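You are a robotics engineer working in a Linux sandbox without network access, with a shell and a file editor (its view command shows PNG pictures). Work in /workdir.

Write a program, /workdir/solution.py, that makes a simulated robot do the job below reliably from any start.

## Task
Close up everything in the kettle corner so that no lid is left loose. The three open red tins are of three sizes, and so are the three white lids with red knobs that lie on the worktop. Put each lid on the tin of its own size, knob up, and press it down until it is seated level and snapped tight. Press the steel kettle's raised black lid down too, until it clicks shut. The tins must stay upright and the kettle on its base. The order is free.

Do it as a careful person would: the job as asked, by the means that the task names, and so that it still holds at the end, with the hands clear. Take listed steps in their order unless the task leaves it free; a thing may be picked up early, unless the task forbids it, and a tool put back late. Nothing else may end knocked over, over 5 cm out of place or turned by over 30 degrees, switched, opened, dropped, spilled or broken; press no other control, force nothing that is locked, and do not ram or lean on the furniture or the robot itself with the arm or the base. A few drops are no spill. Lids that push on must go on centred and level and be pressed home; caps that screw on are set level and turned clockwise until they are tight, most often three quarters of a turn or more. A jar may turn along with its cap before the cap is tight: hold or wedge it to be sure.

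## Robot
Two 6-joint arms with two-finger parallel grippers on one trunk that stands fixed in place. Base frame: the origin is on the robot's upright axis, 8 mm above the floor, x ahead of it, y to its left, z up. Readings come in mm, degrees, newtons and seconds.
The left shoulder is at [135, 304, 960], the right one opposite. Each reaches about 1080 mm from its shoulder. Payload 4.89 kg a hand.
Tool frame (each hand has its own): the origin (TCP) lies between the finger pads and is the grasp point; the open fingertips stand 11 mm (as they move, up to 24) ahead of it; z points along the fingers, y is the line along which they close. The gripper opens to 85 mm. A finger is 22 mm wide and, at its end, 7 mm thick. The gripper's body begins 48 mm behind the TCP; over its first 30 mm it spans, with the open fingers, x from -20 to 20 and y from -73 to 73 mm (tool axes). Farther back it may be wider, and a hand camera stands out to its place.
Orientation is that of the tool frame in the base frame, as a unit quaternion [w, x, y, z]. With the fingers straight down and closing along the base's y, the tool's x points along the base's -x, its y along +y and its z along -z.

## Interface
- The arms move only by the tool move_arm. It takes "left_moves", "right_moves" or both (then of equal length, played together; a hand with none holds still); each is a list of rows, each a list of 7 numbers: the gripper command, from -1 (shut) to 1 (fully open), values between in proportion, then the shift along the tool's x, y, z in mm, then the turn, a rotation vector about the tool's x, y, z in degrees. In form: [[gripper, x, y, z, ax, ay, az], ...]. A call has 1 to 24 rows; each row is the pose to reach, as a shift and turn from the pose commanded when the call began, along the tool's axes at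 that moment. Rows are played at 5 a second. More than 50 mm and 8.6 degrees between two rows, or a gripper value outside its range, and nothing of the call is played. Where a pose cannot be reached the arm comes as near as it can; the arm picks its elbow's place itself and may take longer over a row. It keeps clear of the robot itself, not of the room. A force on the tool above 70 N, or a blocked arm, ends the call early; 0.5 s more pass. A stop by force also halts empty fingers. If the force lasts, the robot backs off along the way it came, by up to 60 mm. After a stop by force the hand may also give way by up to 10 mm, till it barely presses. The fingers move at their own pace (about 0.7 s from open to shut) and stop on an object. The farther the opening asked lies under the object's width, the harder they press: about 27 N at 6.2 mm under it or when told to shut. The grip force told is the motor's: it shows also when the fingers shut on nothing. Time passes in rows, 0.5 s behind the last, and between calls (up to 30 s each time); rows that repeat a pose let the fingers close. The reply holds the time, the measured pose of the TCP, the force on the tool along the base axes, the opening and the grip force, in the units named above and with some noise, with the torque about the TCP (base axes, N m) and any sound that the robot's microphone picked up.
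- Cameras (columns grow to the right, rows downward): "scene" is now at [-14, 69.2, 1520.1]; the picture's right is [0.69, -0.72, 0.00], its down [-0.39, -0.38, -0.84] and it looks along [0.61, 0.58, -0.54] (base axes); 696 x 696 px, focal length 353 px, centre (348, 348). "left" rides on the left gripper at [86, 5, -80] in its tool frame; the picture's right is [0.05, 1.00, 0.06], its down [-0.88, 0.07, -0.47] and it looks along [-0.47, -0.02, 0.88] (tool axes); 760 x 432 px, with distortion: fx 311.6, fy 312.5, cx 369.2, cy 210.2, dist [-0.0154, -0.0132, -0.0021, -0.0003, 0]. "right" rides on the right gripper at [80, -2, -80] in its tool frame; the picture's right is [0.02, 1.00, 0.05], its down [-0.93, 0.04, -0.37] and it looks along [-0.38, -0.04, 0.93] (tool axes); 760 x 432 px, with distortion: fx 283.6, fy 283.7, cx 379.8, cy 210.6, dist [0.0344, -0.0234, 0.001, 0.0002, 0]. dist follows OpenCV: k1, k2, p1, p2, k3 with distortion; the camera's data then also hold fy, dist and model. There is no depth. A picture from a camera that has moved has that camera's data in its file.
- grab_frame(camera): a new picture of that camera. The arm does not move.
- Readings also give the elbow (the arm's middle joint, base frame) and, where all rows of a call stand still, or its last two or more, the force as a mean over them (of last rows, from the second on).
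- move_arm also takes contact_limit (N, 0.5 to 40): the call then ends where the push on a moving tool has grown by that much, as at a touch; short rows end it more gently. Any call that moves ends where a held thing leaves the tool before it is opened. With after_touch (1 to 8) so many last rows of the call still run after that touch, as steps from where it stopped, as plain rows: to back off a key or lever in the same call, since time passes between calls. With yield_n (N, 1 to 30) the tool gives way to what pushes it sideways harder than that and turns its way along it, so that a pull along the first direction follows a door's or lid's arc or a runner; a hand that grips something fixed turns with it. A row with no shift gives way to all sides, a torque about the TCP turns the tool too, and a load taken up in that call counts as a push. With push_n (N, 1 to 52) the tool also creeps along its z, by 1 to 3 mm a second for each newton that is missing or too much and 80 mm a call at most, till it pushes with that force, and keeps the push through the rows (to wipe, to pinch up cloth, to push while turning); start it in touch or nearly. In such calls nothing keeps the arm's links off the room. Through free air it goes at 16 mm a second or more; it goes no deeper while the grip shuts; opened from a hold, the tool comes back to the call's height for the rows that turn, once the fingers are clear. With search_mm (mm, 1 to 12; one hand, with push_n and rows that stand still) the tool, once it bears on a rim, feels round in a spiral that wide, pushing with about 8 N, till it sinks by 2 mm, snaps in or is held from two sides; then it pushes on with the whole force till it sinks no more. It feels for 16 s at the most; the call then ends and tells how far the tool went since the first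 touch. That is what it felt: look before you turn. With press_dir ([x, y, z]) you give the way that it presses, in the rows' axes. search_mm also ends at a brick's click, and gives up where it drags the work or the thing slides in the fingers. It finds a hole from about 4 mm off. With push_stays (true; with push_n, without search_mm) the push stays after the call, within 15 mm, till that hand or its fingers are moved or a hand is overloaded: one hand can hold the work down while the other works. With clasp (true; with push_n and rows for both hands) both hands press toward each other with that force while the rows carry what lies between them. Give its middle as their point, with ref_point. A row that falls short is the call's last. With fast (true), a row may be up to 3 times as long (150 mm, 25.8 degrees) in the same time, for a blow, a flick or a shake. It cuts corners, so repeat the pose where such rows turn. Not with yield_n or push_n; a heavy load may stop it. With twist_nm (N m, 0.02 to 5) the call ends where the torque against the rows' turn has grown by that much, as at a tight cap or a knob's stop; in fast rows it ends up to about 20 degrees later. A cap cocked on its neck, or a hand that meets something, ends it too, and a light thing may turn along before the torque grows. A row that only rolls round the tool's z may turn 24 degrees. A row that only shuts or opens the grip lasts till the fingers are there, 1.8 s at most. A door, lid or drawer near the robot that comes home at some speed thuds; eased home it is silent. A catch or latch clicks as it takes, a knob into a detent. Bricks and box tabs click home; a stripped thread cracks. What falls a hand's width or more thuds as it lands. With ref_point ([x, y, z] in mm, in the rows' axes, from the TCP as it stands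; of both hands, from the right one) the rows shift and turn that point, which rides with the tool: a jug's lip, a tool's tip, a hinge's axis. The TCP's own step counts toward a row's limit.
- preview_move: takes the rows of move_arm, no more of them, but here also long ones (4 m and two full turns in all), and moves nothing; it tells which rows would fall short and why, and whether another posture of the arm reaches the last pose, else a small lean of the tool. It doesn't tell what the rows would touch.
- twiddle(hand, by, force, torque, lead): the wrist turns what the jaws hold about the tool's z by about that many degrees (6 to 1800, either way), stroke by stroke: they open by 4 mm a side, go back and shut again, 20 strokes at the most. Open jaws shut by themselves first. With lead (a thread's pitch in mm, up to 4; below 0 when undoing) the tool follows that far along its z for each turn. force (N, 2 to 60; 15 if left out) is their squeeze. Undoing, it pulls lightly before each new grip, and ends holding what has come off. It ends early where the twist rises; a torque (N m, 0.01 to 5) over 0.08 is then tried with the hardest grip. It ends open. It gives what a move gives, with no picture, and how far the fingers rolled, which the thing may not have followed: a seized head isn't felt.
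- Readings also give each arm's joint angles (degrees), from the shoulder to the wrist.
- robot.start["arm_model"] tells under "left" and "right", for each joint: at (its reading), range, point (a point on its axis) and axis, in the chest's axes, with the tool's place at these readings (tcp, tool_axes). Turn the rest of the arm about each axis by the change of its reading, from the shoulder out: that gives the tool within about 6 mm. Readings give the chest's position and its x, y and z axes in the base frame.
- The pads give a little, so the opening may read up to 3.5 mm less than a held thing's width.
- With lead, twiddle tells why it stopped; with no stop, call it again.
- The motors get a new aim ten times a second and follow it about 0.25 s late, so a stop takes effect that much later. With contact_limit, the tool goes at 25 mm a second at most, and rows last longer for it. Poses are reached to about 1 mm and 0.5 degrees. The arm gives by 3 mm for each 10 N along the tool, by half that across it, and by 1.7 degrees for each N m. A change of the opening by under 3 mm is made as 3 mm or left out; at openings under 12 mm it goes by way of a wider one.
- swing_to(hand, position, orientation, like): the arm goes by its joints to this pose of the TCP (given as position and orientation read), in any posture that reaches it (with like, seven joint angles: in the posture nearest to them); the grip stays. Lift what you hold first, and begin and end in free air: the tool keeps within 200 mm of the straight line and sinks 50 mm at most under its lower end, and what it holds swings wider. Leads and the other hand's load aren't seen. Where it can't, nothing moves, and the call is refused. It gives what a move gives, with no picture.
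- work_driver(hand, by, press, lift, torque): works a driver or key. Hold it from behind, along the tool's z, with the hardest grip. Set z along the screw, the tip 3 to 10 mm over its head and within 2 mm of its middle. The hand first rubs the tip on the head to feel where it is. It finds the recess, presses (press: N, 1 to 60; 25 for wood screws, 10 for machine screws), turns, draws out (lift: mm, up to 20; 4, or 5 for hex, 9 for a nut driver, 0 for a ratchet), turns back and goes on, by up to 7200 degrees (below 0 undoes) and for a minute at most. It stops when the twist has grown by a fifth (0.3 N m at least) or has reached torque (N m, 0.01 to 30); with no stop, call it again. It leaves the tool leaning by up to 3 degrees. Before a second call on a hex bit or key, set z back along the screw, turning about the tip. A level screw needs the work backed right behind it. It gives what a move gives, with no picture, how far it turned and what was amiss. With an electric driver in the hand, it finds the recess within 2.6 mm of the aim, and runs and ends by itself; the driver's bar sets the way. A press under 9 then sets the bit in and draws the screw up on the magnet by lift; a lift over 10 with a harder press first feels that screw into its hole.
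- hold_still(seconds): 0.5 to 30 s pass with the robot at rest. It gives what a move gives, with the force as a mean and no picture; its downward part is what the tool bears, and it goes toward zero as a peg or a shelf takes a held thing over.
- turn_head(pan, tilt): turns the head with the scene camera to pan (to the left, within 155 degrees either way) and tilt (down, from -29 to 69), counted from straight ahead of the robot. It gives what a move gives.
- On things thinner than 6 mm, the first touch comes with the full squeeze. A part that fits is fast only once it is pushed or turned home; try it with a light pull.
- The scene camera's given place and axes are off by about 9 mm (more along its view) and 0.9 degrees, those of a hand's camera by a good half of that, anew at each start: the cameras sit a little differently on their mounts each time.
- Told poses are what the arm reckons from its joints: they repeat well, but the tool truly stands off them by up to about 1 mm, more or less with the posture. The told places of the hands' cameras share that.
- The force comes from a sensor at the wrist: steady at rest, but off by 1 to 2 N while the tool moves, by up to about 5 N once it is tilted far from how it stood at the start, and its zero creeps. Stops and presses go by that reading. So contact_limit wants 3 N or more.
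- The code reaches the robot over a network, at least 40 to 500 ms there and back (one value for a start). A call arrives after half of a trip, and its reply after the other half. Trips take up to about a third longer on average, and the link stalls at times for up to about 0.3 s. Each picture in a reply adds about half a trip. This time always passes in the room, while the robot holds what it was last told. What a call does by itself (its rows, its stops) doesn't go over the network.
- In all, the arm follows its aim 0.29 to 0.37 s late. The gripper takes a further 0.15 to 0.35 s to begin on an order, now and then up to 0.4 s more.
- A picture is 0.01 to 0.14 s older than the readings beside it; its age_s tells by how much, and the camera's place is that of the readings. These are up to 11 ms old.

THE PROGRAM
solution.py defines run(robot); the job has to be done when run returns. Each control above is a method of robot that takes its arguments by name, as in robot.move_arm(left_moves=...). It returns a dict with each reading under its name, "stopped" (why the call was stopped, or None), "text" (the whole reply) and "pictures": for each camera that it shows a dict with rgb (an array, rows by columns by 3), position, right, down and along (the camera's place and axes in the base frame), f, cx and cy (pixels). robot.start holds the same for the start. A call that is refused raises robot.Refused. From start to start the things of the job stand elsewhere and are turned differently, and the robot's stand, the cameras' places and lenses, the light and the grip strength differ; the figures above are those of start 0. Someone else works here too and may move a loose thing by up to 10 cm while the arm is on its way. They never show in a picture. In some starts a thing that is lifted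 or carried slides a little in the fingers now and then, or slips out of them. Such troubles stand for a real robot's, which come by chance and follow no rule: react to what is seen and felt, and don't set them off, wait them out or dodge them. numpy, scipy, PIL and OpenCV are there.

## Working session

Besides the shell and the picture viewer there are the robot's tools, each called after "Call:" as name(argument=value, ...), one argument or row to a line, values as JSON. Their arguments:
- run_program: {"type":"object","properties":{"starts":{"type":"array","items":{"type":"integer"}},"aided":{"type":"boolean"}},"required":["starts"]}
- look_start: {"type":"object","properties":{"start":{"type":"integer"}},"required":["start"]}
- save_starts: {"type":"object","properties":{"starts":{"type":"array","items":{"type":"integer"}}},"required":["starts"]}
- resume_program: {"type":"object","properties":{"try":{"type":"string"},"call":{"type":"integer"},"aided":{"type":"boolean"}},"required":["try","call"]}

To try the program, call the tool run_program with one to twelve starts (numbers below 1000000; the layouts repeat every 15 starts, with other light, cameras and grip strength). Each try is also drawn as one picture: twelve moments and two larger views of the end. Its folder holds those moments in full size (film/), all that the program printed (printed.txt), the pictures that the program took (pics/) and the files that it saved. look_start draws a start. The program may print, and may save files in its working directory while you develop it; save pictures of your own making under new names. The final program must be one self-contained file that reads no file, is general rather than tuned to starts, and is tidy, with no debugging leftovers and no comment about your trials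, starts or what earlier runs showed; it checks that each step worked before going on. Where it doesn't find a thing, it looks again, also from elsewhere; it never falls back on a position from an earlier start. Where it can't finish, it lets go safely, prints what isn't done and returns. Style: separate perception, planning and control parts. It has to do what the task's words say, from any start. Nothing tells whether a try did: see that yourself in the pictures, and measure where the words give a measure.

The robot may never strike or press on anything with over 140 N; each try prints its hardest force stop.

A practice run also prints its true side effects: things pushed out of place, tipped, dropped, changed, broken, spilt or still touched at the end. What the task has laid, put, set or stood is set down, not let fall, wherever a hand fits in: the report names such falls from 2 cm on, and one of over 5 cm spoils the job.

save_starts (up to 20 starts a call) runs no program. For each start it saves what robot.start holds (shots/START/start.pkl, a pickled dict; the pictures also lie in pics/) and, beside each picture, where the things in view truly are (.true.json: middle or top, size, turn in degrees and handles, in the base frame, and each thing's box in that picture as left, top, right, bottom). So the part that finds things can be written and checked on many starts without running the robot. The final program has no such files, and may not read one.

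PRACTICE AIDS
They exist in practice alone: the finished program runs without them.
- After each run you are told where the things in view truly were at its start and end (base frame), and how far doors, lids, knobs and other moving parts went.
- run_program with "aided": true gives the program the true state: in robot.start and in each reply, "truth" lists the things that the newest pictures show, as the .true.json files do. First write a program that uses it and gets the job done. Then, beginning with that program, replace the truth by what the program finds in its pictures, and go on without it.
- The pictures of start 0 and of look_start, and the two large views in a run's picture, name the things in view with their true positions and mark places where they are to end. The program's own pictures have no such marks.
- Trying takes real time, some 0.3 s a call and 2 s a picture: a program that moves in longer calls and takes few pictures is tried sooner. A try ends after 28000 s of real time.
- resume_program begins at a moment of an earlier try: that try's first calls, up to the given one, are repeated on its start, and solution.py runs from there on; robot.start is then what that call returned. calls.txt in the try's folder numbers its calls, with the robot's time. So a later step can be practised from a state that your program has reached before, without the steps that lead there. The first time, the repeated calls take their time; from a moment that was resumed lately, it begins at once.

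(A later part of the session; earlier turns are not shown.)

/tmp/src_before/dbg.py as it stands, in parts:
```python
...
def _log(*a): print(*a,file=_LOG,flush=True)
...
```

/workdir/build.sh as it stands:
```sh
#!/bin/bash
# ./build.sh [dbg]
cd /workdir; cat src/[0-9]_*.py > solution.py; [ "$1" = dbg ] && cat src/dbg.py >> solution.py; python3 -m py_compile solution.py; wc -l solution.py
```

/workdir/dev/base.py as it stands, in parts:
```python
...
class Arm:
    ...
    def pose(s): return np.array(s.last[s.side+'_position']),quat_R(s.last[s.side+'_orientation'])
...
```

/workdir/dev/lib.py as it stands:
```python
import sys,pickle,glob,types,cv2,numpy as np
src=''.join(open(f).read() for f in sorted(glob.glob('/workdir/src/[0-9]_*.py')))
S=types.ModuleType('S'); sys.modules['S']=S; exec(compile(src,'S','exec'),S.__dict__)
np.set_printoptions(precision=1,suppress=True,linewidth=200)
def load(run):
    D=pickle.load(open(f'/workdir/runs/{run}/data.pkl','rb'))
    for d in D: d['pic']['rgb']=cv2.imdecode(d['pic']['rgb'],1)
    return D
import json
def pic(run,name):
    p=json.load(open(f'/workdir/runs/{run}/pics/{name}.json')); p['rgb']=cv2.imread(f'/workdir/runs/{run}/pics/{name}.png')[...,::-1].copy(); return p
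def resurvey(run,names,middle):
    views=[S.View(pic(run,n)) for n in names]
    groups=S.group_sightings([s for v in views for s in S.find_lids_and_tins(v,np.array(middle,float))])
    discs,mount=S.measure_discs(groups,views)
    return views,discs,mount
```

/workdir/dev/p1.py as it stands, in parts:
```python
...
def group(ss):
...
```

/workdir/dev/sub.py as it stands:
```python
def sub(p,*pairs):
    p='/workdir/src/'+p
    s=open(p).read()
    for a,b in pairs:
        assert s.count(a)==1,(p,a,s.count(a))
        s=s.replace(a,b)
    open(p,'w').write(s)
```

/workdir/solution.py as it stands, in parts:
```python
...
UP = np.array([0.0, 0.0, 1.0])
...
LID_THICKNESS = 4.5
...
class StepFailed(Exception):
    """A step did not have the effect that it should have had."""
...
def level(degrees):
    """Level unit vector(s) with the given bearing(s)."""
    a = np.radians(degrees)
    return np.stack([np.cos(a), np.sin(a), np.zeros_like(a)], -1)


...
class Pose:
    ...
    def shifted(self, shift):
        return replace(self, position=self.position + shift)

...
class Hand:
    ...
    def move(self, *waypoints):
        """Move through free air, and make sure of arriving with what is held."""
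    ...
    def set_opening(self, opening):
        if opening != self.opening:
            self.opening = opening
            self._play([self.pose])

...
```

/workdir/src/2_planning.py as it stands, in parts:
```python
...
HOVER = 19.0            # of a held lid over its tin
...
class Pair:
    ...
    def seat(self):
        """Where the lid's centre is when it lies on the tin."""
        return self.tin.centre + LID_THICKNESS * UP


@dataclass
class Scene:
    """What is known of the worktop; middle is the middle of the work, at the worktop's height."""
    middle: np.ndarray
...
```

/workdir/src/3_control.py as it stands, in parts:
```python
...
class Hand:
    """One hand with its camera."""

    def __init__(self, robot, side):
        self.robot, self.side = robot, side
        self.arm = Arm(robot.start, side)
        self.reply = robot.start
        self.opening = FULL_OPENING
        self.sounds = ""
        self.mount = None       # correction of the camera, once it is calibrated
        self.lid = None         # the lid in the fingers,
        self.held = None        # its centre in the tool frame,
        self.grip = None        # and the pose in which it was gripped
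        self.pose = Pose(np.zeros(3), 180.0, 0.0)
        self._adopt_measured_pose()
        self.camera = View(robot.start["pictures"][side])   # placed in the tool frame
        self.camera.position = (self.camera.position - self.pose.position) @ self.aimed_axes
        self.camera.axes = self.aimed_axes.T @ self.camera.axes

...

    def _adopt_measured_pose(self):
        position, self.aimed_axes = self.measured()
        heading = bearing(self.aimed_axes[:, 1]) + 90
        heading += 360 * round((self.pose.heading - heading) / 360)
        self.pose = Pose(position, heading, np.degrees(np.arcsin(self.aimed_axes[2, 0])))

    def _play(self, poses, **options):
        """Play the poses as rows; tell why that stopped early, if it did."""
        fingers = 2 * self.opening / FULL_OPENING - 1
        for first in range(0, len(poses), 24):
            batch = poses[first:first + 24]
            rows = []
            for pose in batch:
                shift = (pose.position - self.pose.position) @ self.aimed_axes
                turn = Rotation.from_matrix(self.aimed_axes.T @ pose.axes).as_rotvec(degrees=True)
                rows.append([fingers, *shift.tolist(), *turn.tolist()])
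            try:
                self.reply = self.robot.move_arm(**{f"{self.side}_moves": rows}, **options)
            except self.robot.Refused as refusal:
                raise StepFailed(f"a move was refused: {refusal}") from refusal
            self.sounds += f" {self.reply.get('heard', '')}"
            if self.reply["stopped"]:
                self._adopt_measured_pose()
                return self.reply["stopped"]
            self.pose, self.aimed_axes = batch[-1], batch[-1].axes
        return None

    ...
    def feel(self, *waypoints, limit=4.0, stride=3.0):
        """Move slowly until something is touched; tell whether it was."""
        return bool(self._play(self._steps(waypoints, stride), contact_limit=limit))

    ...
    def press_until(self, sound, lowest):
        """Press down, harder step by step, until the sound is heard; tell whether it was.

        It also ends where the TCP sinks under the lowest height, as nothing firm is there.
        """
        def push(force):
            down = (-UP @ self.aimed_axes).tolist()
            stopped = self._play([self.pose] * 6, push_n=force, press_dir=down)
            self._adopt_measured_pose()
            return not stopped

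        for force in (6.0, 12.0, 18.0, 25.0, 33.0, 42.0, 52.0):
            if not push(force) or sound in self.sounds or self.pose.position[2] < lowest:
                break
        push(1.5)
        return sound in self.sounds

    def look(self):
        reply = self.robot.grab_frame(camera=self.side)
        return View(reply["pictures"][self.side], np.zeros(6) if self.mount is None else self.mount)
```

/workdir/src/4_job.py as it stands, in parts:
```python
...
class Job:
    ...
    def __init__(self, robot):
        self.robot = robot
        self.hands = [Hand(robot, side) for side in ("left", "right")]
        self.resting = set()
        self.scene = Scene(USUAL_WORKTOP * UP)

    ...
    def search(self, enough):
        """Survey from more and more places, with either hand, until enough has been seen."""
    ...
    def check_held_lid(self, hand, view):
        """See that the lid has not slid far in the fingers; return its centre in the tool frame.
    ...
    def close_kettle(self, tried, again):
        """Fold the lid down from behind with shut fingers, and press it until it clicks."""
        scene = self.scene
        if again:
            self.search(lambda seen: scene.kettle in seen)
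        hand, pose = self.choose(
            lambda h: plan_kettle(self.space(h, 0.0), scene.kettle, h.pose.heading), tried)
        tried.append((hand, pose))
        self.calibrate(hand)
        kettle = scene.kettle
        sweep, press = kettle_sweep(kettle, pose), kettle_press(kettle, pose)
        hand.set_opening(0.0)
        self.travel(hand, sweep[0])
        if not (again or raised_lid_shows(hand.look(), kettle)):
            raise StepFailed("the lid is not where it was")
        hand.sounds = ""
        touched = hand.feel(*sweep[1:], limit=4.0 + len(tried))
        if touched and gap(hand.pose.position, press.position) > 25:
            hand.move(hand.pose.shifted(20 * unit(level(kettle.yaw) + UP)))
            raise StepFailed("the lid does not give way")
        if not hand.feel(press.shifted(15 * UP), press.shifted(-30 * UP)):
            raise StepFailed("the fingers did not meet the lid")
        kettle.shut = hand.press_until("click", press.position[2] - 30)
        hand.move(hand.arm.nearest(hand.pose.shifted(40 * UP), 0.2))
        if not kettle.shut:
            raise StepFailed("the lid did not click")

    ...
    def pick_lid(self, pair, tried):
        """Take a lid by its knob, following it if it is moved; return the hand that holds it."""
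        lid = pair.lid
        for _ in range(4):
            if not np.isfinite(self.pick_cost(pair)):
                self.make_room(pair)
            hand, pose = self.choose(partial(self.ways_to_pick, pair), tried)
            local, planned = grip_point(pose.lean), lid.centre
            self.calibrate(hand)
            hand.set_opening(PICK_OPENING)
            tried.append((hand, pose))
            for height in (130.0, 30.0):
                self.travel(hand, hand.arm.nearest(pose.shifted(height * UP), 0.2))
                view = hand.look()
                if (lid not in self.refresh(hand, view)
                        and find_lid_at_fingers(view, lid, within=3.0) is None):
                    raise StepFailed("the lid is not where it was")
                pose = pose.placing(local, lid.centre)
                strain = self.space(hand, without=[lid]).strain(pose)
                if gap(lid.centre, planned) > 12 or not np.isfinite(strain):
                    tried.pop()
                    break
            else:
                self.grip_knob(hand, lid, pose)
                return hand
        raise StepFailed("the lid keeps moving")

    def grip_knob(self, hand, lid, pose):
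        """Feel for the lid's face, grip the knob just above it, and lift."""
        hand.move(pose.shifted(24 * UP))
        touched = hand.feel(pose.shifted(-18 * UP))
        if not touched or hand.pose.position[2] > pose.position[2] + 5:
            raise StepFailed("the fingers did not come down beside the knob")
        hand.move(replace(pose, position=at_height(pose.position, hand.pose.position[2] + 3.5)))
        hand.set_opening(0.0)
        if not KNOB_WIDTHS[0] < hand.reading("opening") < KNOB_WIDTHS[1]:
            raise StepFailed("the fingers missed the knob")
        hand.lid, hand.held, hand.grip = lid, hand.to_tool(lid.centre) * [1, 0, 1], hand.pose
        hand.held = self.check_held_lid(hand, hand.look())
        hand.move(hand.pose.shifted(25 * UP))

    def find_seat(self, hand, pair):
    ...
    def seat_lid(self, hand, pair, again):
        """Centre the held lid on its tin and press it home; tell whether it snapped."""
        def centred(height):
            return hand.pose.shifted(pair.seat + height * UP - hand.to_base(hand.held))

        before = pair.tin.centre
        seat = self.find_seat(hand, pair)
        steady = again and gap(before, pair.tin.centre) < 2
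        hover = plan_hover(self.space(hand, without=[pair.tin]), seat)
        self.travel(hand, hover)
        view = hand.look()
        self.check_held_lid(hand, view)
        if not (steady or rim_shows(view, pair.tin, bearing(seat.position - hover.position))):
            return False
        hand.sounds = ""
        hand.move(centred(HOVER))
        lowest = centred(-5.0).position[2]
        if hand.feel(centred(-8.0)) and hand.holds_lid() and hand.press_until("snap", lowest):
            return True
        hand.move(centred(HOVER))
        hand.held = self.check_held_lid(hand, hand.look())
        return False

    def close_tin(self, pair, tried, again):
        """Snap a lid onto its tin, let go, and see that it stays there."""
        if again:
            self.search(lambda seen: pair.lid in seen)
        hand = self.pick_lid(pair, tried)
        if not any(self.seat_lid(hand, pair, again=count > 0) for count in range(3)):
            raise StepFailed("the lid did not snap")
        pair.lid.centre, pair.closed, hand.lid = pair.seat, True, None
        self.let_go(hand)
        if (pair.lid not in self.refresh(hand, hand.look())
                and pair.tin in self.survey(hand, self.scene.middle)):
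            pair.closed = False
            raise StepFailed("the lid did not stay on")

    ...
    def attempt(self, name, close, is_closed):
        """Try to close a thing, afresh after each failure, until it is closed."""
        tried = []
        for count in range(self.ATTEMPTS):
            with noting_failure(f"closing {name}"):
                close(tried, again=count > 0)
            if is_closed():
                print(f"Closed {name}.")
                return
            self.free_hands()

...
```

```bash
cd /workdir; cat > src/dbg_drop2.py <<'E'

# recovery test: lids let go of over their own tins
_C={'n':0}; _done=set()
def _drop(h):
    _log('!!! DROP'); h.set_opening(40.); h.move(h.pose.shifted(30*UP)); h.set_opening(0.)
_rs2=rim_shows
def rim_shows(view,tin,side):
    if tin not in _done:
        _done.add(tin); h=next(h for h in _S['hands'] if h.lid)
        h.move(h.pose.shifted([0,30,14][len(_done)-1]*level(side))); _drop(h); h.move(h.pose)
    return _rs2(view,tin,side)
E
./build.sh dbg; cat src/dbg_drop2.py >> solution.py
```

```text
1504 solution.py
```

Call:
run_program(
  starts=[3,5,8,10],
  aided=true,
)

```text
start 3: the program ran to its end; ended at 443 s after 217 calls; force stops 0; side effects: none; picture: runs/025_start3/film.png
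truly, at the start (base frame, mm): tea tin middle [607.0, 541.0, 959.0], turned -139.0 degrees; salt tin middle [411.0, 761.0, 951.0], turned -102.0 degrees; sugar tin middle [671.0, 396.0, 966.0], turned 131.0 degrees; kettle lid middle [636.0, 749.0, 1187.0], turned to 82.0 degrees (shut 0.0, open 82.0)
truly, at the end (base frame, mm): tea tin middle [607.0, 541.0, 959.0], turned -139.0 degrees; salt tin middle [411.0, 760.0, 951.0], turned -102.0 degrees; sugar tin middle [671.0, 395.0, 966.0], turned 131.0 degrees; kettle lid middle [685.0, 746.0, 1131.0], turned to -0.0 degrees (shut 0.0, open 82.0); sugar tin lid middle [671.0, 395.0, 1041.0], turned 179.0 degrees
truly, parts that move: kettle lid turns from 0 (shut) to 82 (open) degrees: 82 at the start, -0 to 82 on the way, -0 at the end; coffee maker lid turns from 0 (shut) to 95 (open) degrees: -0 at the start, -0 to -0 on the way, -0 at the end; kettle switch turns from 0 (shut) to 14 (open) degrees: 0 at the start, 0 to 0 on the way, 0 at the end; coffee maker switch turns from -18 (shut) to 18 (open) degrees: -18 at the start, -18 to -18 on the way, -18 at the end; top cutlery unit drawer slides from 0 (shut) to 475 (open) mm: 0 at the start, 0 to 0 on the way, 0 at the end; second cutlery unit drawer slides from 0 (shut) to 475 (open) mm: 0 at the start, 0 to 0 on the way, 0 at the end; toaster browning dial turns from 0 (shut) to 250 (open) degrees: 100 at the start, 100 to 100 on the way, 100 at the end; toaster cancel button slides from 0 (shut) to 2 (open) mm: -0 at the start, -0 to -0 on the way, -0 at the end
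Closed the kettle.
While closing the tin of about 100 mm: the lid slipped out of the fingers.
Closed the tin of about 100 mm.
While closing the tin of about 90 mm: the lid slipped out of the fingers.
Closed the tin of about 90 mm.
While closing the tin of about 80 mm: the lid slipped out of the fingers.
Closed the tin of about 80 mm.
Everything is closed.

start 5: the program ran to its end; ended at 788 s after 423 calls; force stops 0; side effects: tea tin tipped; tea tin was pushed out of place; kettle was pushed out of place; picture: runs/025_start5/film.png
truly, at the start (base frame, mm): tea tin middle [587.0, -547.0, 956.0], turned 149.0 degrees; salt tin middle [719.0, -337.0, 948.0], turned -56.0 degrees; sugar tin middle [408.0, -673.0, 963.0], turned -45.0 degrees; kettle lid middle [718.0, -659.0, 1184.0], turned to 82.0 degrees (shut 0.0, open 82.0)
truly, at the end (base frame, mm): tea tin middle [602.0, -446.0, 948.0], turned -11.0 degrees; salt tin middle [718.0, -314.0, 948.0], turned -57.0 degrees; sugar tin middle [407.0, -672.0, 963.0], turned -45.0 degrees; kettle lid middle [709.0, -705.0, 1128.0], turned to -0.0 degrees (shut 0.0, open 82.0)
truly, parts that move: kettle lid turns from 0 (shut) to 82 (open) degrees: 82 at the start, -0 to 82 on the way, -0 at the end; coffee maker lid turns from 0 (shut) to 95 (open) degrees: -0 at the start, -0 to -0 on the way, -0 at the end; kettle switch turns from 0 (shut) to 14 (open) degrees: 0 at the start, 0 to 0 on the way, 0 at the end; front right hob knob turns from 0 (shut) to 180 (open) degrees: 0 at the start, 0 to 0 on the way, 0 at the end; coffee maker switch turns from -18 (shut) to 18 (open) degrees: -18 at the start, -18 to -18 on the way, -18 at the end; top cutlery unit drawer slides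 from 0 (shut) to 475 (open) mm: 0 at the start, 0 to 0 on the way, 0 at the end; second cutlery unit drawer slides from 0 (shut) to 475 (open) mm: 0 at the start, 0 to 0 on the way, 0 at the end; back right hob knob turns from 0 (shut) to 180 (open) degrees: 0 at the start, 0 to 0 on the way, 0 at the end
Closed the kettle.
While closing the tin of about 100 mm: the lid slipped out of the fingers.
Closed the tin of about 100 mm.
While closing the tin of about 90 mm: the lid slipped out of the fingers.
While closing the tin of about 90 mm: the tin is not where it was.
While putting a lid down: something is in the hand's way.
While putting a lid down: something is in the hand's way.
While putting a lid down: something is in the hand's way.
While putting a lid down: something is in the hand's way.
While closing the tin of about 90 mm: the tin is not where it was.
While putting a lid down: something is in the hand's way.
While putting a lid down: something is in the hand's way.
While putting a lid down: something is in the hand's way.
While putting a lid down: something is in the hand's way.
While putting a lid down: something is in the hand's way.
While closing the tin of about 90 mm: the lid slipped out of the fingers.
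While closing the tin of about 90 mm: the tin is not where it was.
While putting a lid down: something is in the hand's way.
While putting a lid down: something is in the hand's way.
While putting a lid down: something is in the hand's way.
While closing the tin of about 90 mm: the tin is not where it was.
While putting a lid down: something is in the hand's way.
While putting a lid down: something is in the hand's way.
While putting a lid down: something is in the hand's way.
While putting a lid down: something is in the hand's way.
While putting a lid down: the lid slipped out of the fingers.
While closing the tin of about 80 mm: the lid slipped out of the fingers.
Closed the tin of about 80 mm.
Not closed: the tin of about 90 mm.

start 8: the program ran to its end; ended at 434 s after 234 calls; force stops 0; side effects: none; picture: runs/025_start8/film.png
truly, at the start (base frame, mm): tea tin middle [807.0, -156.0, 968.0], turned -2.0 degrees; salt tin middle [684.0, 111.0, 961.0], turned 88.0 degrees; sugar tin middle [722.0, -300.0, 976.0], turned 88.0 degrees; kettle lid middle [985.0, -154.0, 1197.0], turned to 82.0 degrees (shut 0.0, open 82.0)
truly, at the end (base frame, mm): tea tin middle [806.0, -157.0, 968.0], turned -2.0 degrees; salt tin middle [684.0, 112.0, 961.0], turned 88.0 degrees; sugar tin middle [721.0, -301.0, 976.0], turned 88.0 degrees; kettle lid middle [1010.0, -196.0, 1141.0], turned to -0.0 degrees (shut 0.0, open 82.0)
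truly, parts that move: kettle lid turns from 0 (shut) to 82 (open) degrees: 82 at the start, -0 to 82 on the way, -0 at the end; kettle switch turns from 0 (shut) to 14 (open) degrees: 0 at the start, 0 to 0 on the way, 0 at the end; coffee maker lid turns from 0 (shut) to 95 (open) degrees: -0 at the start, -0 to -0 on the way, -0 at the end; coffee maker switch turns from -18 (shut) to 18 (open) degrees: -18 at the start, -18 to -18 on the way, -18 at the end; top cutlery unit drawer slides from 0 (shut) to 475 (open) mm: 0 at the start, 0 to 0 on the way, 0 at the end; second cutlery unit drawer slides from 0 (shut) to 475 (open) mm: 0 at the start, 0 to 0 on the way, 0 at the end; front right hob knob turns from 0 (shut) to 180 (open) degrees: 0 at the start, 0 to 0 on the way, 0 at the end; back right hob knob turns from 0 (shut) to 180 (open) degrees: 0 at the start, 0 to 0 on the way, 0 at the end
Closed the kettle.
While closing the tin of about 100 mm: the lid slipped out of the fingers.
Closed the tin of about 100 mm.
While closing the tin of about 90 mm: the lid slipped out of the fingers.
Closed the tin of about 90 mm.
While closing the tin of about 80 mm: the lid slipped out of the fingers.
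Closed the tin of about 80 mm.
Everything is closed.

start 10: the program ran to its end; ended at 441 s after 242 calls; force stops 0; side effects: none; picture: runs/025_start10/film.png
truly, at the start (base frame, mm): tea tin middle [808.0, -90.0, 958.0], turned 166.0 degrees; salt tin middle [901.0, 126.0, 950.0], turned -95.0 degrees; sugar tin middle [698.0, -419.0, 965.0], turned -76.0 degrees; kettle lid middle [987.0, -103.0, 1186.0], turned to 82.0 degrees (shut 0.0, open 82.0)
truly, at the end (base frame, mm): tea tin middle [807.0, -90.0, 958.0], turned 166.0 degrees; salt tin middle [862.0, 113.0, 950.0], turned -95.0 degrees; sugar tin middle [697.0, -419.0, 965.0], turned -76.0 degrees; kettle lid middle [1012.0, -145.0, 1130.0], turned to -0.0 degrees (shut 0.0, open 82.0)
truly, parts that move: kettle lid turns from 0 (shut) to 82 (open) degrees: 82 at the start, -0 to 82 on the way, -0 at the end; coffee maker lid turns from 0 (shut) to 95 (open) degrees: -0 at the start, -0 to -0 on the way, -0 at the end; kettle switch turns from 0 (shut) to 14 (open) degrees: 0 at the start, 0 to 0 on the way, 0 at the end; top cutlery unit drawer slides from 0 (shut) to 475 (open) mm: 0 at the start, 0 to 0 on the way, 0 at the end; coffee maker switch turns from -18 (shut) to 18 (open) degrees: -18 at the start, -18 to -18 on the way, -18 at the end; second cutlery unit drawer slides from 0 (shut) to 475 (open) mm: 0 at the start, 0 to 0 on the way, 0 at the end; toaster cancel button slides from 0 (shut) to 2 (open) mm: -0 at the start, -0 to -0 on the way, -0 at the end; toaster browning dial turns from 0 (shut) to 250 (open) degrees: 100 at the start, 100 to 100 on the way, 100 at the end
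Closed the kettle.
While closing the tin of about 100 mm: the lid slipped out of the fingers.
Closed the tin of about 100 mm.
While closing the tin of about 90 mm: the lid slipped out of the fingers.
Closed the tin of about 90 mm.
While closing the tin of about 80 mm: the lid slipped out of the fingers.
Closed the tin of about 80 mm.
Everything is closed.
```

```bash
cd /workdir && ./build.sh; for r in runs/025_*; do echo $r; grep -E "TRUTH moved" $r/log.txt | cut -c1-120 | tail -8; done
```

```text
1441 solution.py
runs/025_start10
   TRUTH moved kettle lid [987.0, -103.0, 1186.0] [1012.0, -145.0, 1133.0] None 2.9
   TRUTH moved salt tin [899.0, 127.0, 951.0] [862.0, 113.0, 954.0] 1 None
runs/025_start3
   TRUTH moved kettle lid [636.0, 749.0, 1187.0] [685.0, 747.0, 1134.0] None 3.0
   TRUTH moved sugar tin lid [487.0, 483.0, 920.0] [490.0, 482.0, 920.0] 0 None
runs/025_start5
   TRUTH moved kettle switch [774.0, -787.0, 961.0] [770.0, -798.0, 941.0] None 0.0
   TRUTH moved tea tin [661.0, -521.0, 984.0] [762.0, -479.0, 950.0] 87 None
   TRUTH moved salt tin [719.0, -337.0, 948.0] [718.0, -314.0, 948.0] 0 None
   TRUTH moved tea tin lid [654.0, -489.0, 1041.0] [778.0, -415.0, 951.0] 87 None
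   TRUTH moved tea tin [762.0, -479.0, 950.0] [624.0, -450.0, 947.0] 90 None
   TRUTH moved tea tin lid [778.0, -415.0, 951.0] [635.0, -385.0, 950.0] 90 None
   TRUTH moved tea tin [624.0, -450.0, 947.0] [602.0, -446.0, 948.0] 90 None
   TRUTH moved tea tin lid [635.0, -385.0, 950.0] [611.0, -381.0, 950.0] 90 None
runs/025_start8
   TRUTH moved kettle lid [985.0, -154.0, 1197.0] [1010.0, -195.0, 1144.0] None 2.9
```

```bash
cd /workdir && L=runs/025_start5/log.txt; n=$(grep -n DROP $L | sed -n 2p | cut -d: -f1); sed -n "$((n-1)),$((n+6))p" $L | cut -c1-130; echo ...; sed -n "$((n+17)),$((n+34))p" $L | cut -c1-130; echo; for r in 3 8 10; do grep -h heard runs/025_start$r/log.txt | cut -c1-130; done; grep -A8 "> shift_tin" runs/025_start10/log.txt | head -0; python3 - <<'E'
import re,glob,numpy as np
d=[]
for f in glob.glob('/workdir/runs/0[012]*/log.txt'):
    L=open(f).read().split('\n')
    for i,l in enumerate(L):
        if l=='> grip_knob' and i+6<len(L) and L[i+5].startswith('= check_held'):
            F=[re.search(r'F \[(.*?)\]',L[j]) for j in (i+3,i+6)]
            if all(F): F=[float(x.group(1).split(',')[2]) for x in F]; d.append((round(F[1]-F[0],1),f.split('/')[-2]))
d.sort(); print(len(d),d[:6],d[-3:])
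E
```

```text
  #106 t186.9 r n3  [587.6, -540.0, 1061.0] F [-0.3, 0.9, -0.2] op 22.9  
!!! DROP
  #107 t188.4 r n1  [587.6, -539.9, 1061.0] F [-0.3, 0.9, 0.3] op 40.3  
  #108 t189.7 r n3  [587.5, -540.0, 1091.4] F [-1.4, 0.8, -0.4] op 40.3  
  #109 t191.2 r n1  [587.5, -540.0, 1091.4] F [-1.4, 1.1, -0.4] op 0.0  
  #110 t192.3 r n2  [587.5, -540.0, 1091.4] F [-1.4, 1.1, -0.5] op 0.0  
> let_go
  #111 t193.8 r n1  [587.5, -540.0, 1091.4] F [-1.3, 1.0, -0.4] op 48.5  
...
= choose #125 pic34 cpu0.5 right heading 307 lean 24
  #126 t219.0 r n1  [537.1, -556.8, 1315.4] F [0.0, 0.6, 0.0] op 47.7  
  #127 t221.5 r n9  [583.2, -538.2, 1171.1] F [-0.4, 1.1, -0.2] op 47.7  
= refresh #128 pic35 cpu0.1 l51.9e[-1.  -0.5  0.2] l46.6e[-1.6 -0.8  0.7] t35.6e[-1.5 -2.3  1.3] l41.7e[-1.7 -1.1  0.7]
  #129 t223.8 r n7  [583.6, -538.7, 1111.7] F [-0.8, 0.3, -0.1] op 47.7  
  #130 t226.3 r n9 {'contact_limit': 6.0} [583.3, -539.0, 1071.6] F [-0.4, 1.4, -0.5] op 47.7  
= refresh #131 pic36 cpu0.1 l46.6e[-1.6 -1.3  0.7] t35.6e[-1.9 -3.2  1.3] l41.7e[-1.9 -1.7  0.7]
> grip_knob
  #132 t227.6 r n2  [583.9, -540.0, 1065.4] F [0.4, 1.1, 0.1] op 47.7  
  #133 t230.5 r n15 {'contact_limit': 4.0} [583.9, -539.4, 1039.0] F [-0.6, -0.4, 0.1] op 47.7 STOP  row 12 (right hand): the forc
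  #134 t231.6 r n2  [583.1, -540.1, 1042.1] F [-0.1, 0.0, -0.8] op 47.7  {'heard': 'snap'}
  #135 t233.1 r n1  [582.9, -540.3, 1042.3] F [0.1, 0.9, -0.6] op 23.3  
= check_held_lid #136 pic37 cpu0.0 held [-6.8 -0.  28.7] [-5.6  0.9 27.7] l46.6e[-0.9 -0.5 -0.3]tilt1
   TRUTH moved tea tin [586.0, -547.0, 956.0] [586.0, -547.0, 982.0] 1 None
  #137 t234.5 r n3  [583.0, -540.6, 1067.8] F [-0.6, 0.6, -2.6] op 23.3  
> seat_lid
> find_seat
   TRUTH moved tea tin [586.0, -547.0, 982.0] [509.0, -485.0, 1014.0] 1 None

  #23 t62.3 l n6 {'push_n': 18.0} [706.5, 742.9, 1184.0] F [5.1, 4.1, 17.1] op 0.0  {'heard': 'click'}
  #84 t180.9 l n6 {'push_n': 12.0} [669.0, 391.6, 1060.9] F [-1.4, 0.7, 12.1] op 22.8  {'heard': 'snap'}
  #148 t306.1 l n6 {'push_n': 18.0} [604.7, 536.0, 1046.0] F [-2.4, 0.0, 18.0] op 22.8  {'heard': 'snap'}
  #212 t431.7 l n6 {'push_n': 12.0} [412.2, 756.5, 1031.2] F [0.1, 2.7, 9.2] op 23.2  {'heard': 'snap'}
  #21 t54.5 r n6 {'push_n': 12.0} [1004.5, -207.0, 1189.2] F [1.4, -1.4, 10.8] op 0.0  {'heard': 'click'}
  #83 t158.5 r n6 {'push_n': 18.0} [716.9, -297.1, 1069.6] F [-0.8, -0.6, 18.1] op 22.9  {'heard': 'snap'}
  #149 t279.8 r n6 {'push_n': 18.0} [800.5, -154.7, 1056.3] F [-0.5, -0.4, 17.8] op 23.1  {'heard': 'snap'}
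  #229 t423.6 l n6 {'push_n': 18.0} [678.4, 110.4, 1040.7] F [-0.9, 1.9, 17.3] op 23.1  {'heard': 'snap'}
  #21 t53.7 r n6 {'push_n': 12.0} [1005.7, -157.3, 1178.2] F [0.2, -2.5, 10.5] op 0.0  {'heard': 'click'}
  #84 t161.2 r n6 {'push_n': 25.0} [695.3, -413.8, 1058.7] F [-2.0, -1.9, 25.6] op 22.8  {'heard': 'snap'}
  #148 t266.9 r n6 {'push_n': 12.0} [801.2, -89.5, 1044.1] F [-1.3, -1.9, 10.3] op 23.1  {'heard': 'snap'}
  #237 t430.4 l n6 {'push_n': 12.0} [855.5, 110.2, 1029.2] F [0.4, -0.9, 11.3] op 23.1  {'heard': 'snap'}
240 [(-2.0, '009_start14'), (-1.7, '008_start2'), (-1.6, '025_start5'), (-1.5, '014_start4'), (-1.5, '017_start122'), (-1.4, '017_start116')] [(0.6, '008_start8'), (0.6, '020_start3'), (1.0, '020_start3')]
```

```bash
cd /workdir; python3 - <<'E'
import sys; sys.path.insert(0,'dev')
from sub import sub
sub('2_planning.py',
('''        return self.tin.centre + LID_THICKNESS * UP
''','''        return self.tin.centre + LID_THICKNESS * UP

    @property
    def lid_is_on_tin(self):
        return np.linalg.norm(self.lid.centre - self.seat) < 15
'''))
sub('3_control.py',
('''    def __init__(self, robot, side):
''','''    def __init__(self, robot, side, sounds):
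'''),
('''        self.sounds = ""
''','''        self.sounds = sounds    # what has been heard lately; both hands share this list
'''),
('''    def _adopt_measured_pose(self):
''','''    def heard(self, sound):
        return any(sound in noise for noise in self.sounds)

    def _adopt_measured_pose(self):
'''),
('''            self.sounds += f" {self.reply.get('heard', '')}"
''','''            self.sounds.append(str(self.reply.get("heard", "")))
'''),
("or sound in self.sounds or","or self.heard(sound) or"),
("        return sound in self.sounds\n","        return self.heard(sound)\n"))
sub('4_job.py',
('''        self.hands = [Hand(robot, side) for side in ("left", "right")]
''','''        self.sounds = []
        self.hands = [Hand(robot, side, self.sounds) for side in ("left", "right")]
'''),
('''        hand.sounds = ""
        touched = hand.feel(*sweep''','''        touched = hand.feel(*sweep'''),
('''        hand.sounds = ""
        hand.move(centred(HOVER))
''','''        hand.move(centred(HOVER))
'''),
('''"""Take a lid by its knob, following it if it is moved; return the hand that holds it."""''',
 '''"""Grip a lid by its knob, following it if it is moved; return the hand that holds it."""'''),
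('''"""Feel for the lid's face, grip the knob just above it, and lift."""''','''"""Feel for the lid's face, and grip the knob just above it."""'''),
('''        hand.held = self.check_held_lid(hand, hand.look())
        hand.move(hand.pose.shifted(25 * UP))
''','''        hand.held = self.check_held_lid(hand, hand.look())
'''),
('''        """Snap a lid onto its tin, let go, and see that it stays there."""
''','''        """Snap a lid onto its tin, let go, and see that it stays there.

        A lid that has fallen onto its tin can snap at a mere touch; then it is not lifted.
        """
'''),
('''        if not any(self.seat_lid(hand, pair, again=count > 0) for count in range(3)):
            raise StepFailed("the lid did not snap")
''','''        if not (pair.lid_is_on_tin and hand.heard("snap")):
            hand.move(hand.pose.shifted(25 * UP))
            self.sounds.clear()
            if not any(self.seat_lid(hand, pair, again=count > 0) for count in range(3)):
                raise StepFailed("the lid did not snap")
'''),
('''        tried = []
        for count in range(self.ATTEMPTS):
''','''        tried = []
        self.sounds.clear()
        for count in range(self.ATTEMPTS):
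'''))
E
cat > src/dbg_drop2.py <<'E'

# recovery test: lids let go of centred over their own tins; the re-pick touches harder
_C={'hard':False}; _done=set()
def _drop(h):
    _log('!!! DROP'); h.set_opening(40.); h.move(h.pose.shifted(30*UP)); h.set_opening(0.)
_rs2=rim_shows
def rim_shows(view,tin,side):
    if tin not in _done:
        _done.add(tin); h=next(h for h in _S['hands'] if h.lid); _C['hard']=len(_done)!=2
        h.move(h.pose.shifted(31*level(side))); _drop(h); h.move(h.pose)
    return _rs2(view,tin,side)
_fe=Hand.feel
def _f(h,*w,**k):
    if _C['hard'] and _tb.extract_stack()[-2].name=='grip_knob': _C['hard']=False; k['limit']=14.
    return _fe(h,*w,**k)
Hand.feel=_f
E
./build.sh dbg; cat src/dbg_drop2.py >> solution.py; grep -n "sounds" src/[0-9]*.py
```

```text
1516 solution.py
src/3_control.py:8:    def __init__(self, robot, side, sounds):
src/3_control.py:13:        self.sounds = sounds    # what has been heard lately; both hands share this list
src/3_control.py:44:        return any(sound in noise for noise in self.sounds)
src/3_control.py:66:            self.sounds.append(str(self.reply.get("heard", "")))
src/4_job.py:19:        self.sounds = []
src/4_job.py:20:        self.hands = [Hand(robot, side, self.sounds) for side in ("left", "right")]
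src/4_job.py:320:            self.sounds.clear()
src/4_job.py:370:        self.sounds.clear()
```

Call:
run_program(
  starts=[5,13],
  aided=true,
)

```text
start 5: the program ran to its end; ended at 330 s after 192 calls; force stops 0; side effects: none; picture: runs/026_start5/film.png
truly, at the start (base frame, mm): tea tin middle [587.0, -547.0, 956.0], turned 149.0 degrees; salt tin middle [719.0, -337.0, 948.0], turned -56.0 degrees; sugar tin middle [408.0, -673.0, 963.0], turned -45.0 degrees; kettle lid middle [718.0, -659.0, 1184.0], turned to 82.0 degrees (shut 0.0, open 82.0)
truly, at the end (base frame, mm): tea tin middle [586.0, -546.0, 956.0], turned 149.0 degrees; salt tin middle [719.0, -337.0, 948.0], turned -56.0 degrees; sugar tin middle [408.0, -673.0, 963.0], turned -45.0 degrees; kettle lid middle [716.0, -707.0, 1128.0], turned to -0.0 degrees (shut 0.0, open 82.0); tea tin lid middle [586.0, -546.0, 1023.0], turned 120.0 degrees
truly, parts that move: kettle lid turns from 0 (shut) to 82 (open) degrees: 82 at the start, -0 to 82 on the way, -0 at the end; coffee maker lid turns from 0 (shut) to 95 (open) degrees: -0 at the start, -0 to -0 on the way, -0 at the end; kettle switch turns from 0 (shut) to 14 (open) degrees: 0 at the start, 0 to 0 on the way, 0 at the end; front right hob knob turns from 0 (shut) to 180 (open) degrees: 0 at the start, 0 to 0 on the way, 0 at the end; coffee maker switch turns from -18 (shut) to 18 (open) degrees: -18 at the start, -18 to -18 on the way, -18 at the end; top cutlery unit drawer slides from 0 (shut) to 475 (open) mm: 0 at the start, 0 to 0 on the way, 0 at the end; second cutlery unit drawer slides from 0 (shut) to 475 (open) mm: 0 at the start, 0 to 0 on the way, 0 at the end; toaster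 cancel button slides from 0 (shut) to 2 (open) mm: -0 at the start, -0 to -0 on the way, -0 at the end
Closed the kettle.
While closing the tin of about 100 mm: the lid slipped out of the fingers.
Closed the tin of about 100 mm.
While closing the tin of about 90 mm: the lid slipped out of the fingers.
Closed the tin of about 90 mm.
While closing the tin of about 80 mm: the lid slipped out of the fingers.
Closed the tin of about 80 mm.
Everything is closed.

start 13: the program ran to its end; ended at 389 s after 209 calls; force stops 0; side effects: none; picture: runs/026_start13/film.png
truly, at the start (base frame, mm): tea tin middle [815.0, -96.0, 968.0], turned 175.0 degrees; salt tin middle [827.0, 128.0, 960.0], turned -101.0 degrees; sugar tin middle [625.0, -410.0, 975.0], turned -11.0 degrees; kettle lid middle [984.0, -141.0, 1196.0], turned to 82.0 degrees (shut 0.0, open 82.0)
truly, at the end (base frame, mm): tea tin middle [814.0, -95.0, 968.0], turned 175.0 degrees; salt tin middle [827.0, 128.0, 960.0], turned -101.0 degrees; sugar tin middle [625.0, -410.0, 975.0], turned -11.0 degrees; kettle lid middle [1010.0, -182.0, 1140.0], turned to -0.0 degrees (shut 0.0, open 82.0); sugar tin lid middle [625.0, -410.0, 1049.0], turned -145.0 degrees
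truly, parts that move: kettle lid turns from 0 (shut) to 82 (open) degrees: 82 at the start, -0 to 82 on the way, -0 at the end; coffee maker lid turns from 0 (shut) to 95 (open) degrees: -0 at the start, -0 to -0 on the way, -0 at the end; kettle switch turns from 0 (shut) to 14 (open) degrees: 0 at the start, 0 to 0 on the way, 0 at the end; top cutlery unit drawer slides from 0 (shut) to 475 (open) mm: 0 at the start, 0 to 0 on the way, 0 at the end; coffee maker switch turns from -18 (shut) to 18 (open) degrees: -18 at the start, -18 to -18 on the way, -18 at the end; second cutlery unit drawer slides from 0 (shut) to 475 (open) mm: 0 at the start, 0 to 0 on the way, 0 at the end; toaster cancel button slides from 0 (shut) to 2 (open) mm: -0 at the start, -0 to -0 on the way, -0 at the end; toaster browning dial turns from 0 (shut) to 250 (open) degrees: 100 at the start, 100 to 100 on the way, 100 at the end
Closed the kettle.
While closing the tin of about 100 mm: the lid slipped out of the fingers.
Closed the tin of about 100 mm.
While closing the tin of about 90 mm: the lid slipped out of the fingers.
Closed the tin of about 90 mm.
While closing the tin of about 80 mm: the lid slipped out of the fingers.
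Closed the tin of about 80 mm.
Everything is closed.
```

```bash
cd /workdir && ./build.sh; for r in runs/026_*; do echo $r; grep -E "heard|> seat_lid|DROP" $r/log.txt | cut -c1-50,100-260; done; python3 - <<'E'
import sys; sys.path.insert(0,'/workdir/dev')
from lib import *
for r in ('026_start5','026_start13'):
    T=load(r)[-1]['truth']; print([(k,T[k+' lid']['centre'],T[k+' lid']['tilt'],T[k]['centre']) for k in T if k.endswith('tin')])
E
```

```text
1453 solution.py
runs/026_start13
  #22 t57.0 r n6 {'push_n': 18.0} [1007.4, -190.3,click'}
> seat_lid
!!! DROP
  #70 t144.6 r n15 {'contact_limit': 14.0} [621.5,row 14 (right hand): the force on the tool changed by as much as was asked; the commanded pose now  {'heard': 'snap', 'stopped in row 14 (right hand)': "the forc
> seat_lid
!!! DROP
> seat_lid
  #137 t256.1 r n6 {'push_n': 18.0} [808.6, -94.9,snap'}
> seat_lid
!!! DROP
  #202 t376.9 l n15 {'contact_limit': 14.0} [821.9  row 14 (left hand): the force on the tool changed by as much as was asked; the commanded pose now l {'heard': 'snap', 'stopped in row 14 (left hand)': "the for
runs/026_start5
  #21 t51.4 r n6 {'push_n': 12.0} [709.5, -720.3, ick'}
> seat_lid
!!! DROP
  #69 t132.5 r n15 {'contact_limit': 14.0} [407.6, row 14 (right hand): the force on the tool changed by as much as was asked; the commanded pose now  {'heard': 'snap', 'stopped in row 14 (right hand)': "the for
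> seat_lid
!!! DROP
> seat_lid
  #135 t233.0 r n6 {'push_n': 12.0} [582.9, -543.3'snap'}
> seat_lid
!!! DROP
  #185 t318.8 r n15 {'contact_limit': 14.0} [714.2  row 15 (right hand): the force on the tool changed by as much as was asked; the commanded pose now  {'heard': 'snap', 'stopped in row 15 (right hand)': "the fo
[('tea tin', [586.0, -546.0, 1023.0], 0, [586.0, -546.0, 956.0]), ('salt tin', [719.0, -337.0, 1008.0], 0, [719.0, -337.0, 948.0]), ('sugar tin', [408.0, -673.0, 1038.0], 0, [408.0, -673.0, 963.0])]
[('tea tin', [814.0, -95.0, 1034.0], 0, [814.0, -95.0, 968.0]), ('salt tin', [827.0, 128.0, 1019.0], 0, [827.0, 128.0, 960.0]), ('sugar tin', [625.0, -410.0, 1049.0], 0, [625.0, -410.0, 975.0])]
```

```bash
cd /workdir && ./build.sh && cp solution.py dev/solution_v3.py; awk 'length>100{print "long: "FNR}' solution.py; grep -n -i -E "truth|_log|debug|open\(|pickle|TODO|TEST" solution.py; tail -4 solution.py; python3 -c "print([s%15 for s in (500010,510016,520022,530028,540034,550040,560046,570052,580058,590064,600070,610076,620082,630088,640094)])"
```

```text
1453 solution.py
534:        inside = cv2.pointPolygonTest(cv2.convexHull(corners), tuple(map(float, point[:2])), True)


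def run(robot):
    Job(robot).run()
[0, 1, 2, 3, 4, 5, 6, 7, 8, 9, 10, 11, 12, 13, 14]
```

Call:
run_program(
  starts=[500010,510016,520022],
)

```text
start 500010: the program ran to its end; ended at 199 s after 106 calls; force stops 0; side effects: none; picture: runs/027_start500010/film.png
truly, at the start (base frame, mm): tea tin middle [538.0, 609.0, 954.0], turned -130.0 degrees; salt tin middle [347.0, 777.0, 947.0], turned 172.0 degrees; sugar tin middle [621.0, 402.0, 962.0], turned 73.0 degrees; kettle lid middle [671.0, 744.0, 1183.0], turned to 82.0 degrees (shut 0.0, open 82.0)
truly, at the end (base frame, mm): tea tin middle [538.0, 609.0, 954.0], turned -130.0 degrees; salt tin middle [348.0, 777.0, 947.0], turned 171.0 degrees; sugar tin middle [619.0, 402.0, 962.0], turned 75.0 degrees; kettle lid middle [719.0, 741.0, 1127.0], turned to -0.0 degrees (shut 0.0, open 82.0); sugar tin lid middle [619.0, 402.0, 1036.0], turned -95.0 degrees
truly, parts that move: kettle lid turns from 0 (shut) to 82 (open) degrees: 82 at the start, -0 to 82 on the way, -0 at the end; front right hob knob turns from 0 (shut) to 180 (open) degrees: 0 at the start, 0 to 0 on the way, 0 at the end; coffee maker lid turns from 0 (shut) to 95 (open) degrees: -0 at the start, -0 to -0 on the way, -0 at the end; kettle switch turns from 0 (shut) to 14 (open) degrees: 0 at the start, 0 to 0 on the way, 0 at the end; coffee maker switch turns from -18 (shut) to 18 (open) degrees: -18 at the start, -18 to -18 on the way, -18 at the end; top cutlery unit drawer slides from 0 (shut) to 475 (open) mm: 0 at the start, 0 to 0 on the way, 0 at the end; second cutlery unit drawer slides from 0 (shut) to 475 (open) mm: 0 at the start, 0 to 0 on the way, 0 at the end; back right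 hob knob turns from 0 (shut) to 180 (open) degrees: 0 at the start, 0 to 0 on the way, 0 at the end
Closed the kettle.
Closed the tin of about 100 mm.
Closed the tin of about 90 mm.
Closed the tin of about 80 mm.
Everything is closed.

start 510016: the program ran to its end; ended at 219 s after 117 calls; force stops 0; side effects: none; picture: runs/027_start510016/film.png
truly, at the start (base frame, mm): tea tin middle [803.0, -117.0, 969.0], turned 173.0 degrees; salt tin middle [742.0, 127.0, 961.0], turned 86.0 degrees; sugar tin middle [707.0, -405.0, 976.0], turned -137.0 degrees; kettle lid middle [971.0, -167.0, 1197.0], turned to 82.0 degrees (shut 0.0, open 82.0)
truly, at the end (base frame, mm): tea tin middle [802.0, -117.0, 969.0], turned 173.0 degrees; salt tin middle [742.0, 126.0, 961.0], turned 86.0 degrees; sugar tin middle [706.0, -405.0, 976.0], turned -136.0 degrees; kettle lid middle [996.0, -208.0, 1141.0], turned to -0.0 degrees (shut 0.0, open 82.0)
truly, parts that move: kettle lid turns from 0 (shut) to 82 (open) degrees: 82 at the start, -0 to 82 on the way, -0 at the end; coffee maker lid turns from 0 (shut) to 95 (open) degrees: -0 at the start, -0 to -0 on the way, -0 at the end; kettle switch turns from 0 (shut) to 14 (open) degrees: 0 at the start, 0 to 0 on the way, 0 at the end; top cutlery unit drawer slides from 0 (shut) to 475 (open) mm: 0 at the start, 0 to 0 on the way, 0 at the end; coffee maker switch turns from -18 (shut) to 18 (open) degrees: -18 at the start, -18 to -18 on the way, -18 at the end; second cutlery unit drawer slides from 0 (shut) to 475 (open) mm: 0 at the start, 0 to 0 on the way, 0 at the end; toaster browning dial turns from 0 (shut) to 250 (open) degrees: 100 at the start, 100 to 100 on the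 way, 100 at the end; toaster lever slides from 0 (shut) to 72 (open) mm: -0 at the start, -0 to -0 on the way, -0 at the end
Closed the kettle.
Closed the tin of about 100 mm.
Closed the tin of about 90 mm.
Closed the tin of about 80 mm.
Everything is closed.

start 520022: the program ran to its end; ended at 236 s after 120 calls; force stops 0; side effects: none; picture: runs/027_start520022/film.png
truly, at the start (base frame, mm): tea tin middle [823.0, -69.0, 953.0], turned 175.0 degrees; salt tin middle [800.0, 173.0, 945.0], turned 87.0 degrees; sugar tin middle [657.0, -371.0, 960.0], turned -23.0 degrees; kettle lid middle [992.0, -112.0, 1181.0], turned to 82.0 degrees (shut 0.0, open 82.0)
truly, at the end (base frame, mm): tea tin middle [823.0, -69.0, 953.0], turned 175.0 degrees; salt tin middle [798.0, 173.0, 945.0], turned 88.0 degrees; sugar tin middle [657.0, -371.0, 960.0], turned -23.0 degrees; kettle lid middle [1019.0, -153.0, 1125.0], turned to -0.0 degrees (shut 0.0, open 82.0); sugar tin lid middle [657.0, -371.0, 1035.0], turned -142.0 degrees
truly, parts that move: kettle lid turns from 0 (shut) to 82 (open) degrees: 82 at the start, -0 to 82 on the way, -0 at the end; coffee maker lid turns from 0 (shut) to 95 (open) degrees: -0 at the start, -0 to -0 on the way, -0 at the end; kettle switch turns from 0 (shut) to 14 (open) degrees: 0 at the start, 0 to 0 on the way, 0 at the end; coffee maker switch turns from -18 (shut) to 18 (open) degrees: -18 at the start, -18 to -18 on the way, -18 at the end; top cutlery unit drawer slides from 0 (shut) to 475 (open) mm: 0 at the start, 0 to 0 on the way, 0 at the end; second cutlery unit drawer slides from 0 (shut) to 475 (open) mm: 0 at the start, 0 to 0 on the way, 0 at the end; toaster cancel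 button slides from 0 (shut) to 2 (open) mm: -0 at the start, -0 to -0 on the way, -0 at the end; front right hob knob turns from 0 (shut) to 180 (open) degrees: 0 at the start, 0 to 0 on the way, 0 at the end
Closed the kettle.
Closed the tin of about 100 mm.
Closed the tin of about 90 mm.
Closed the tin of about 80 mm.
Everything is closed.
```

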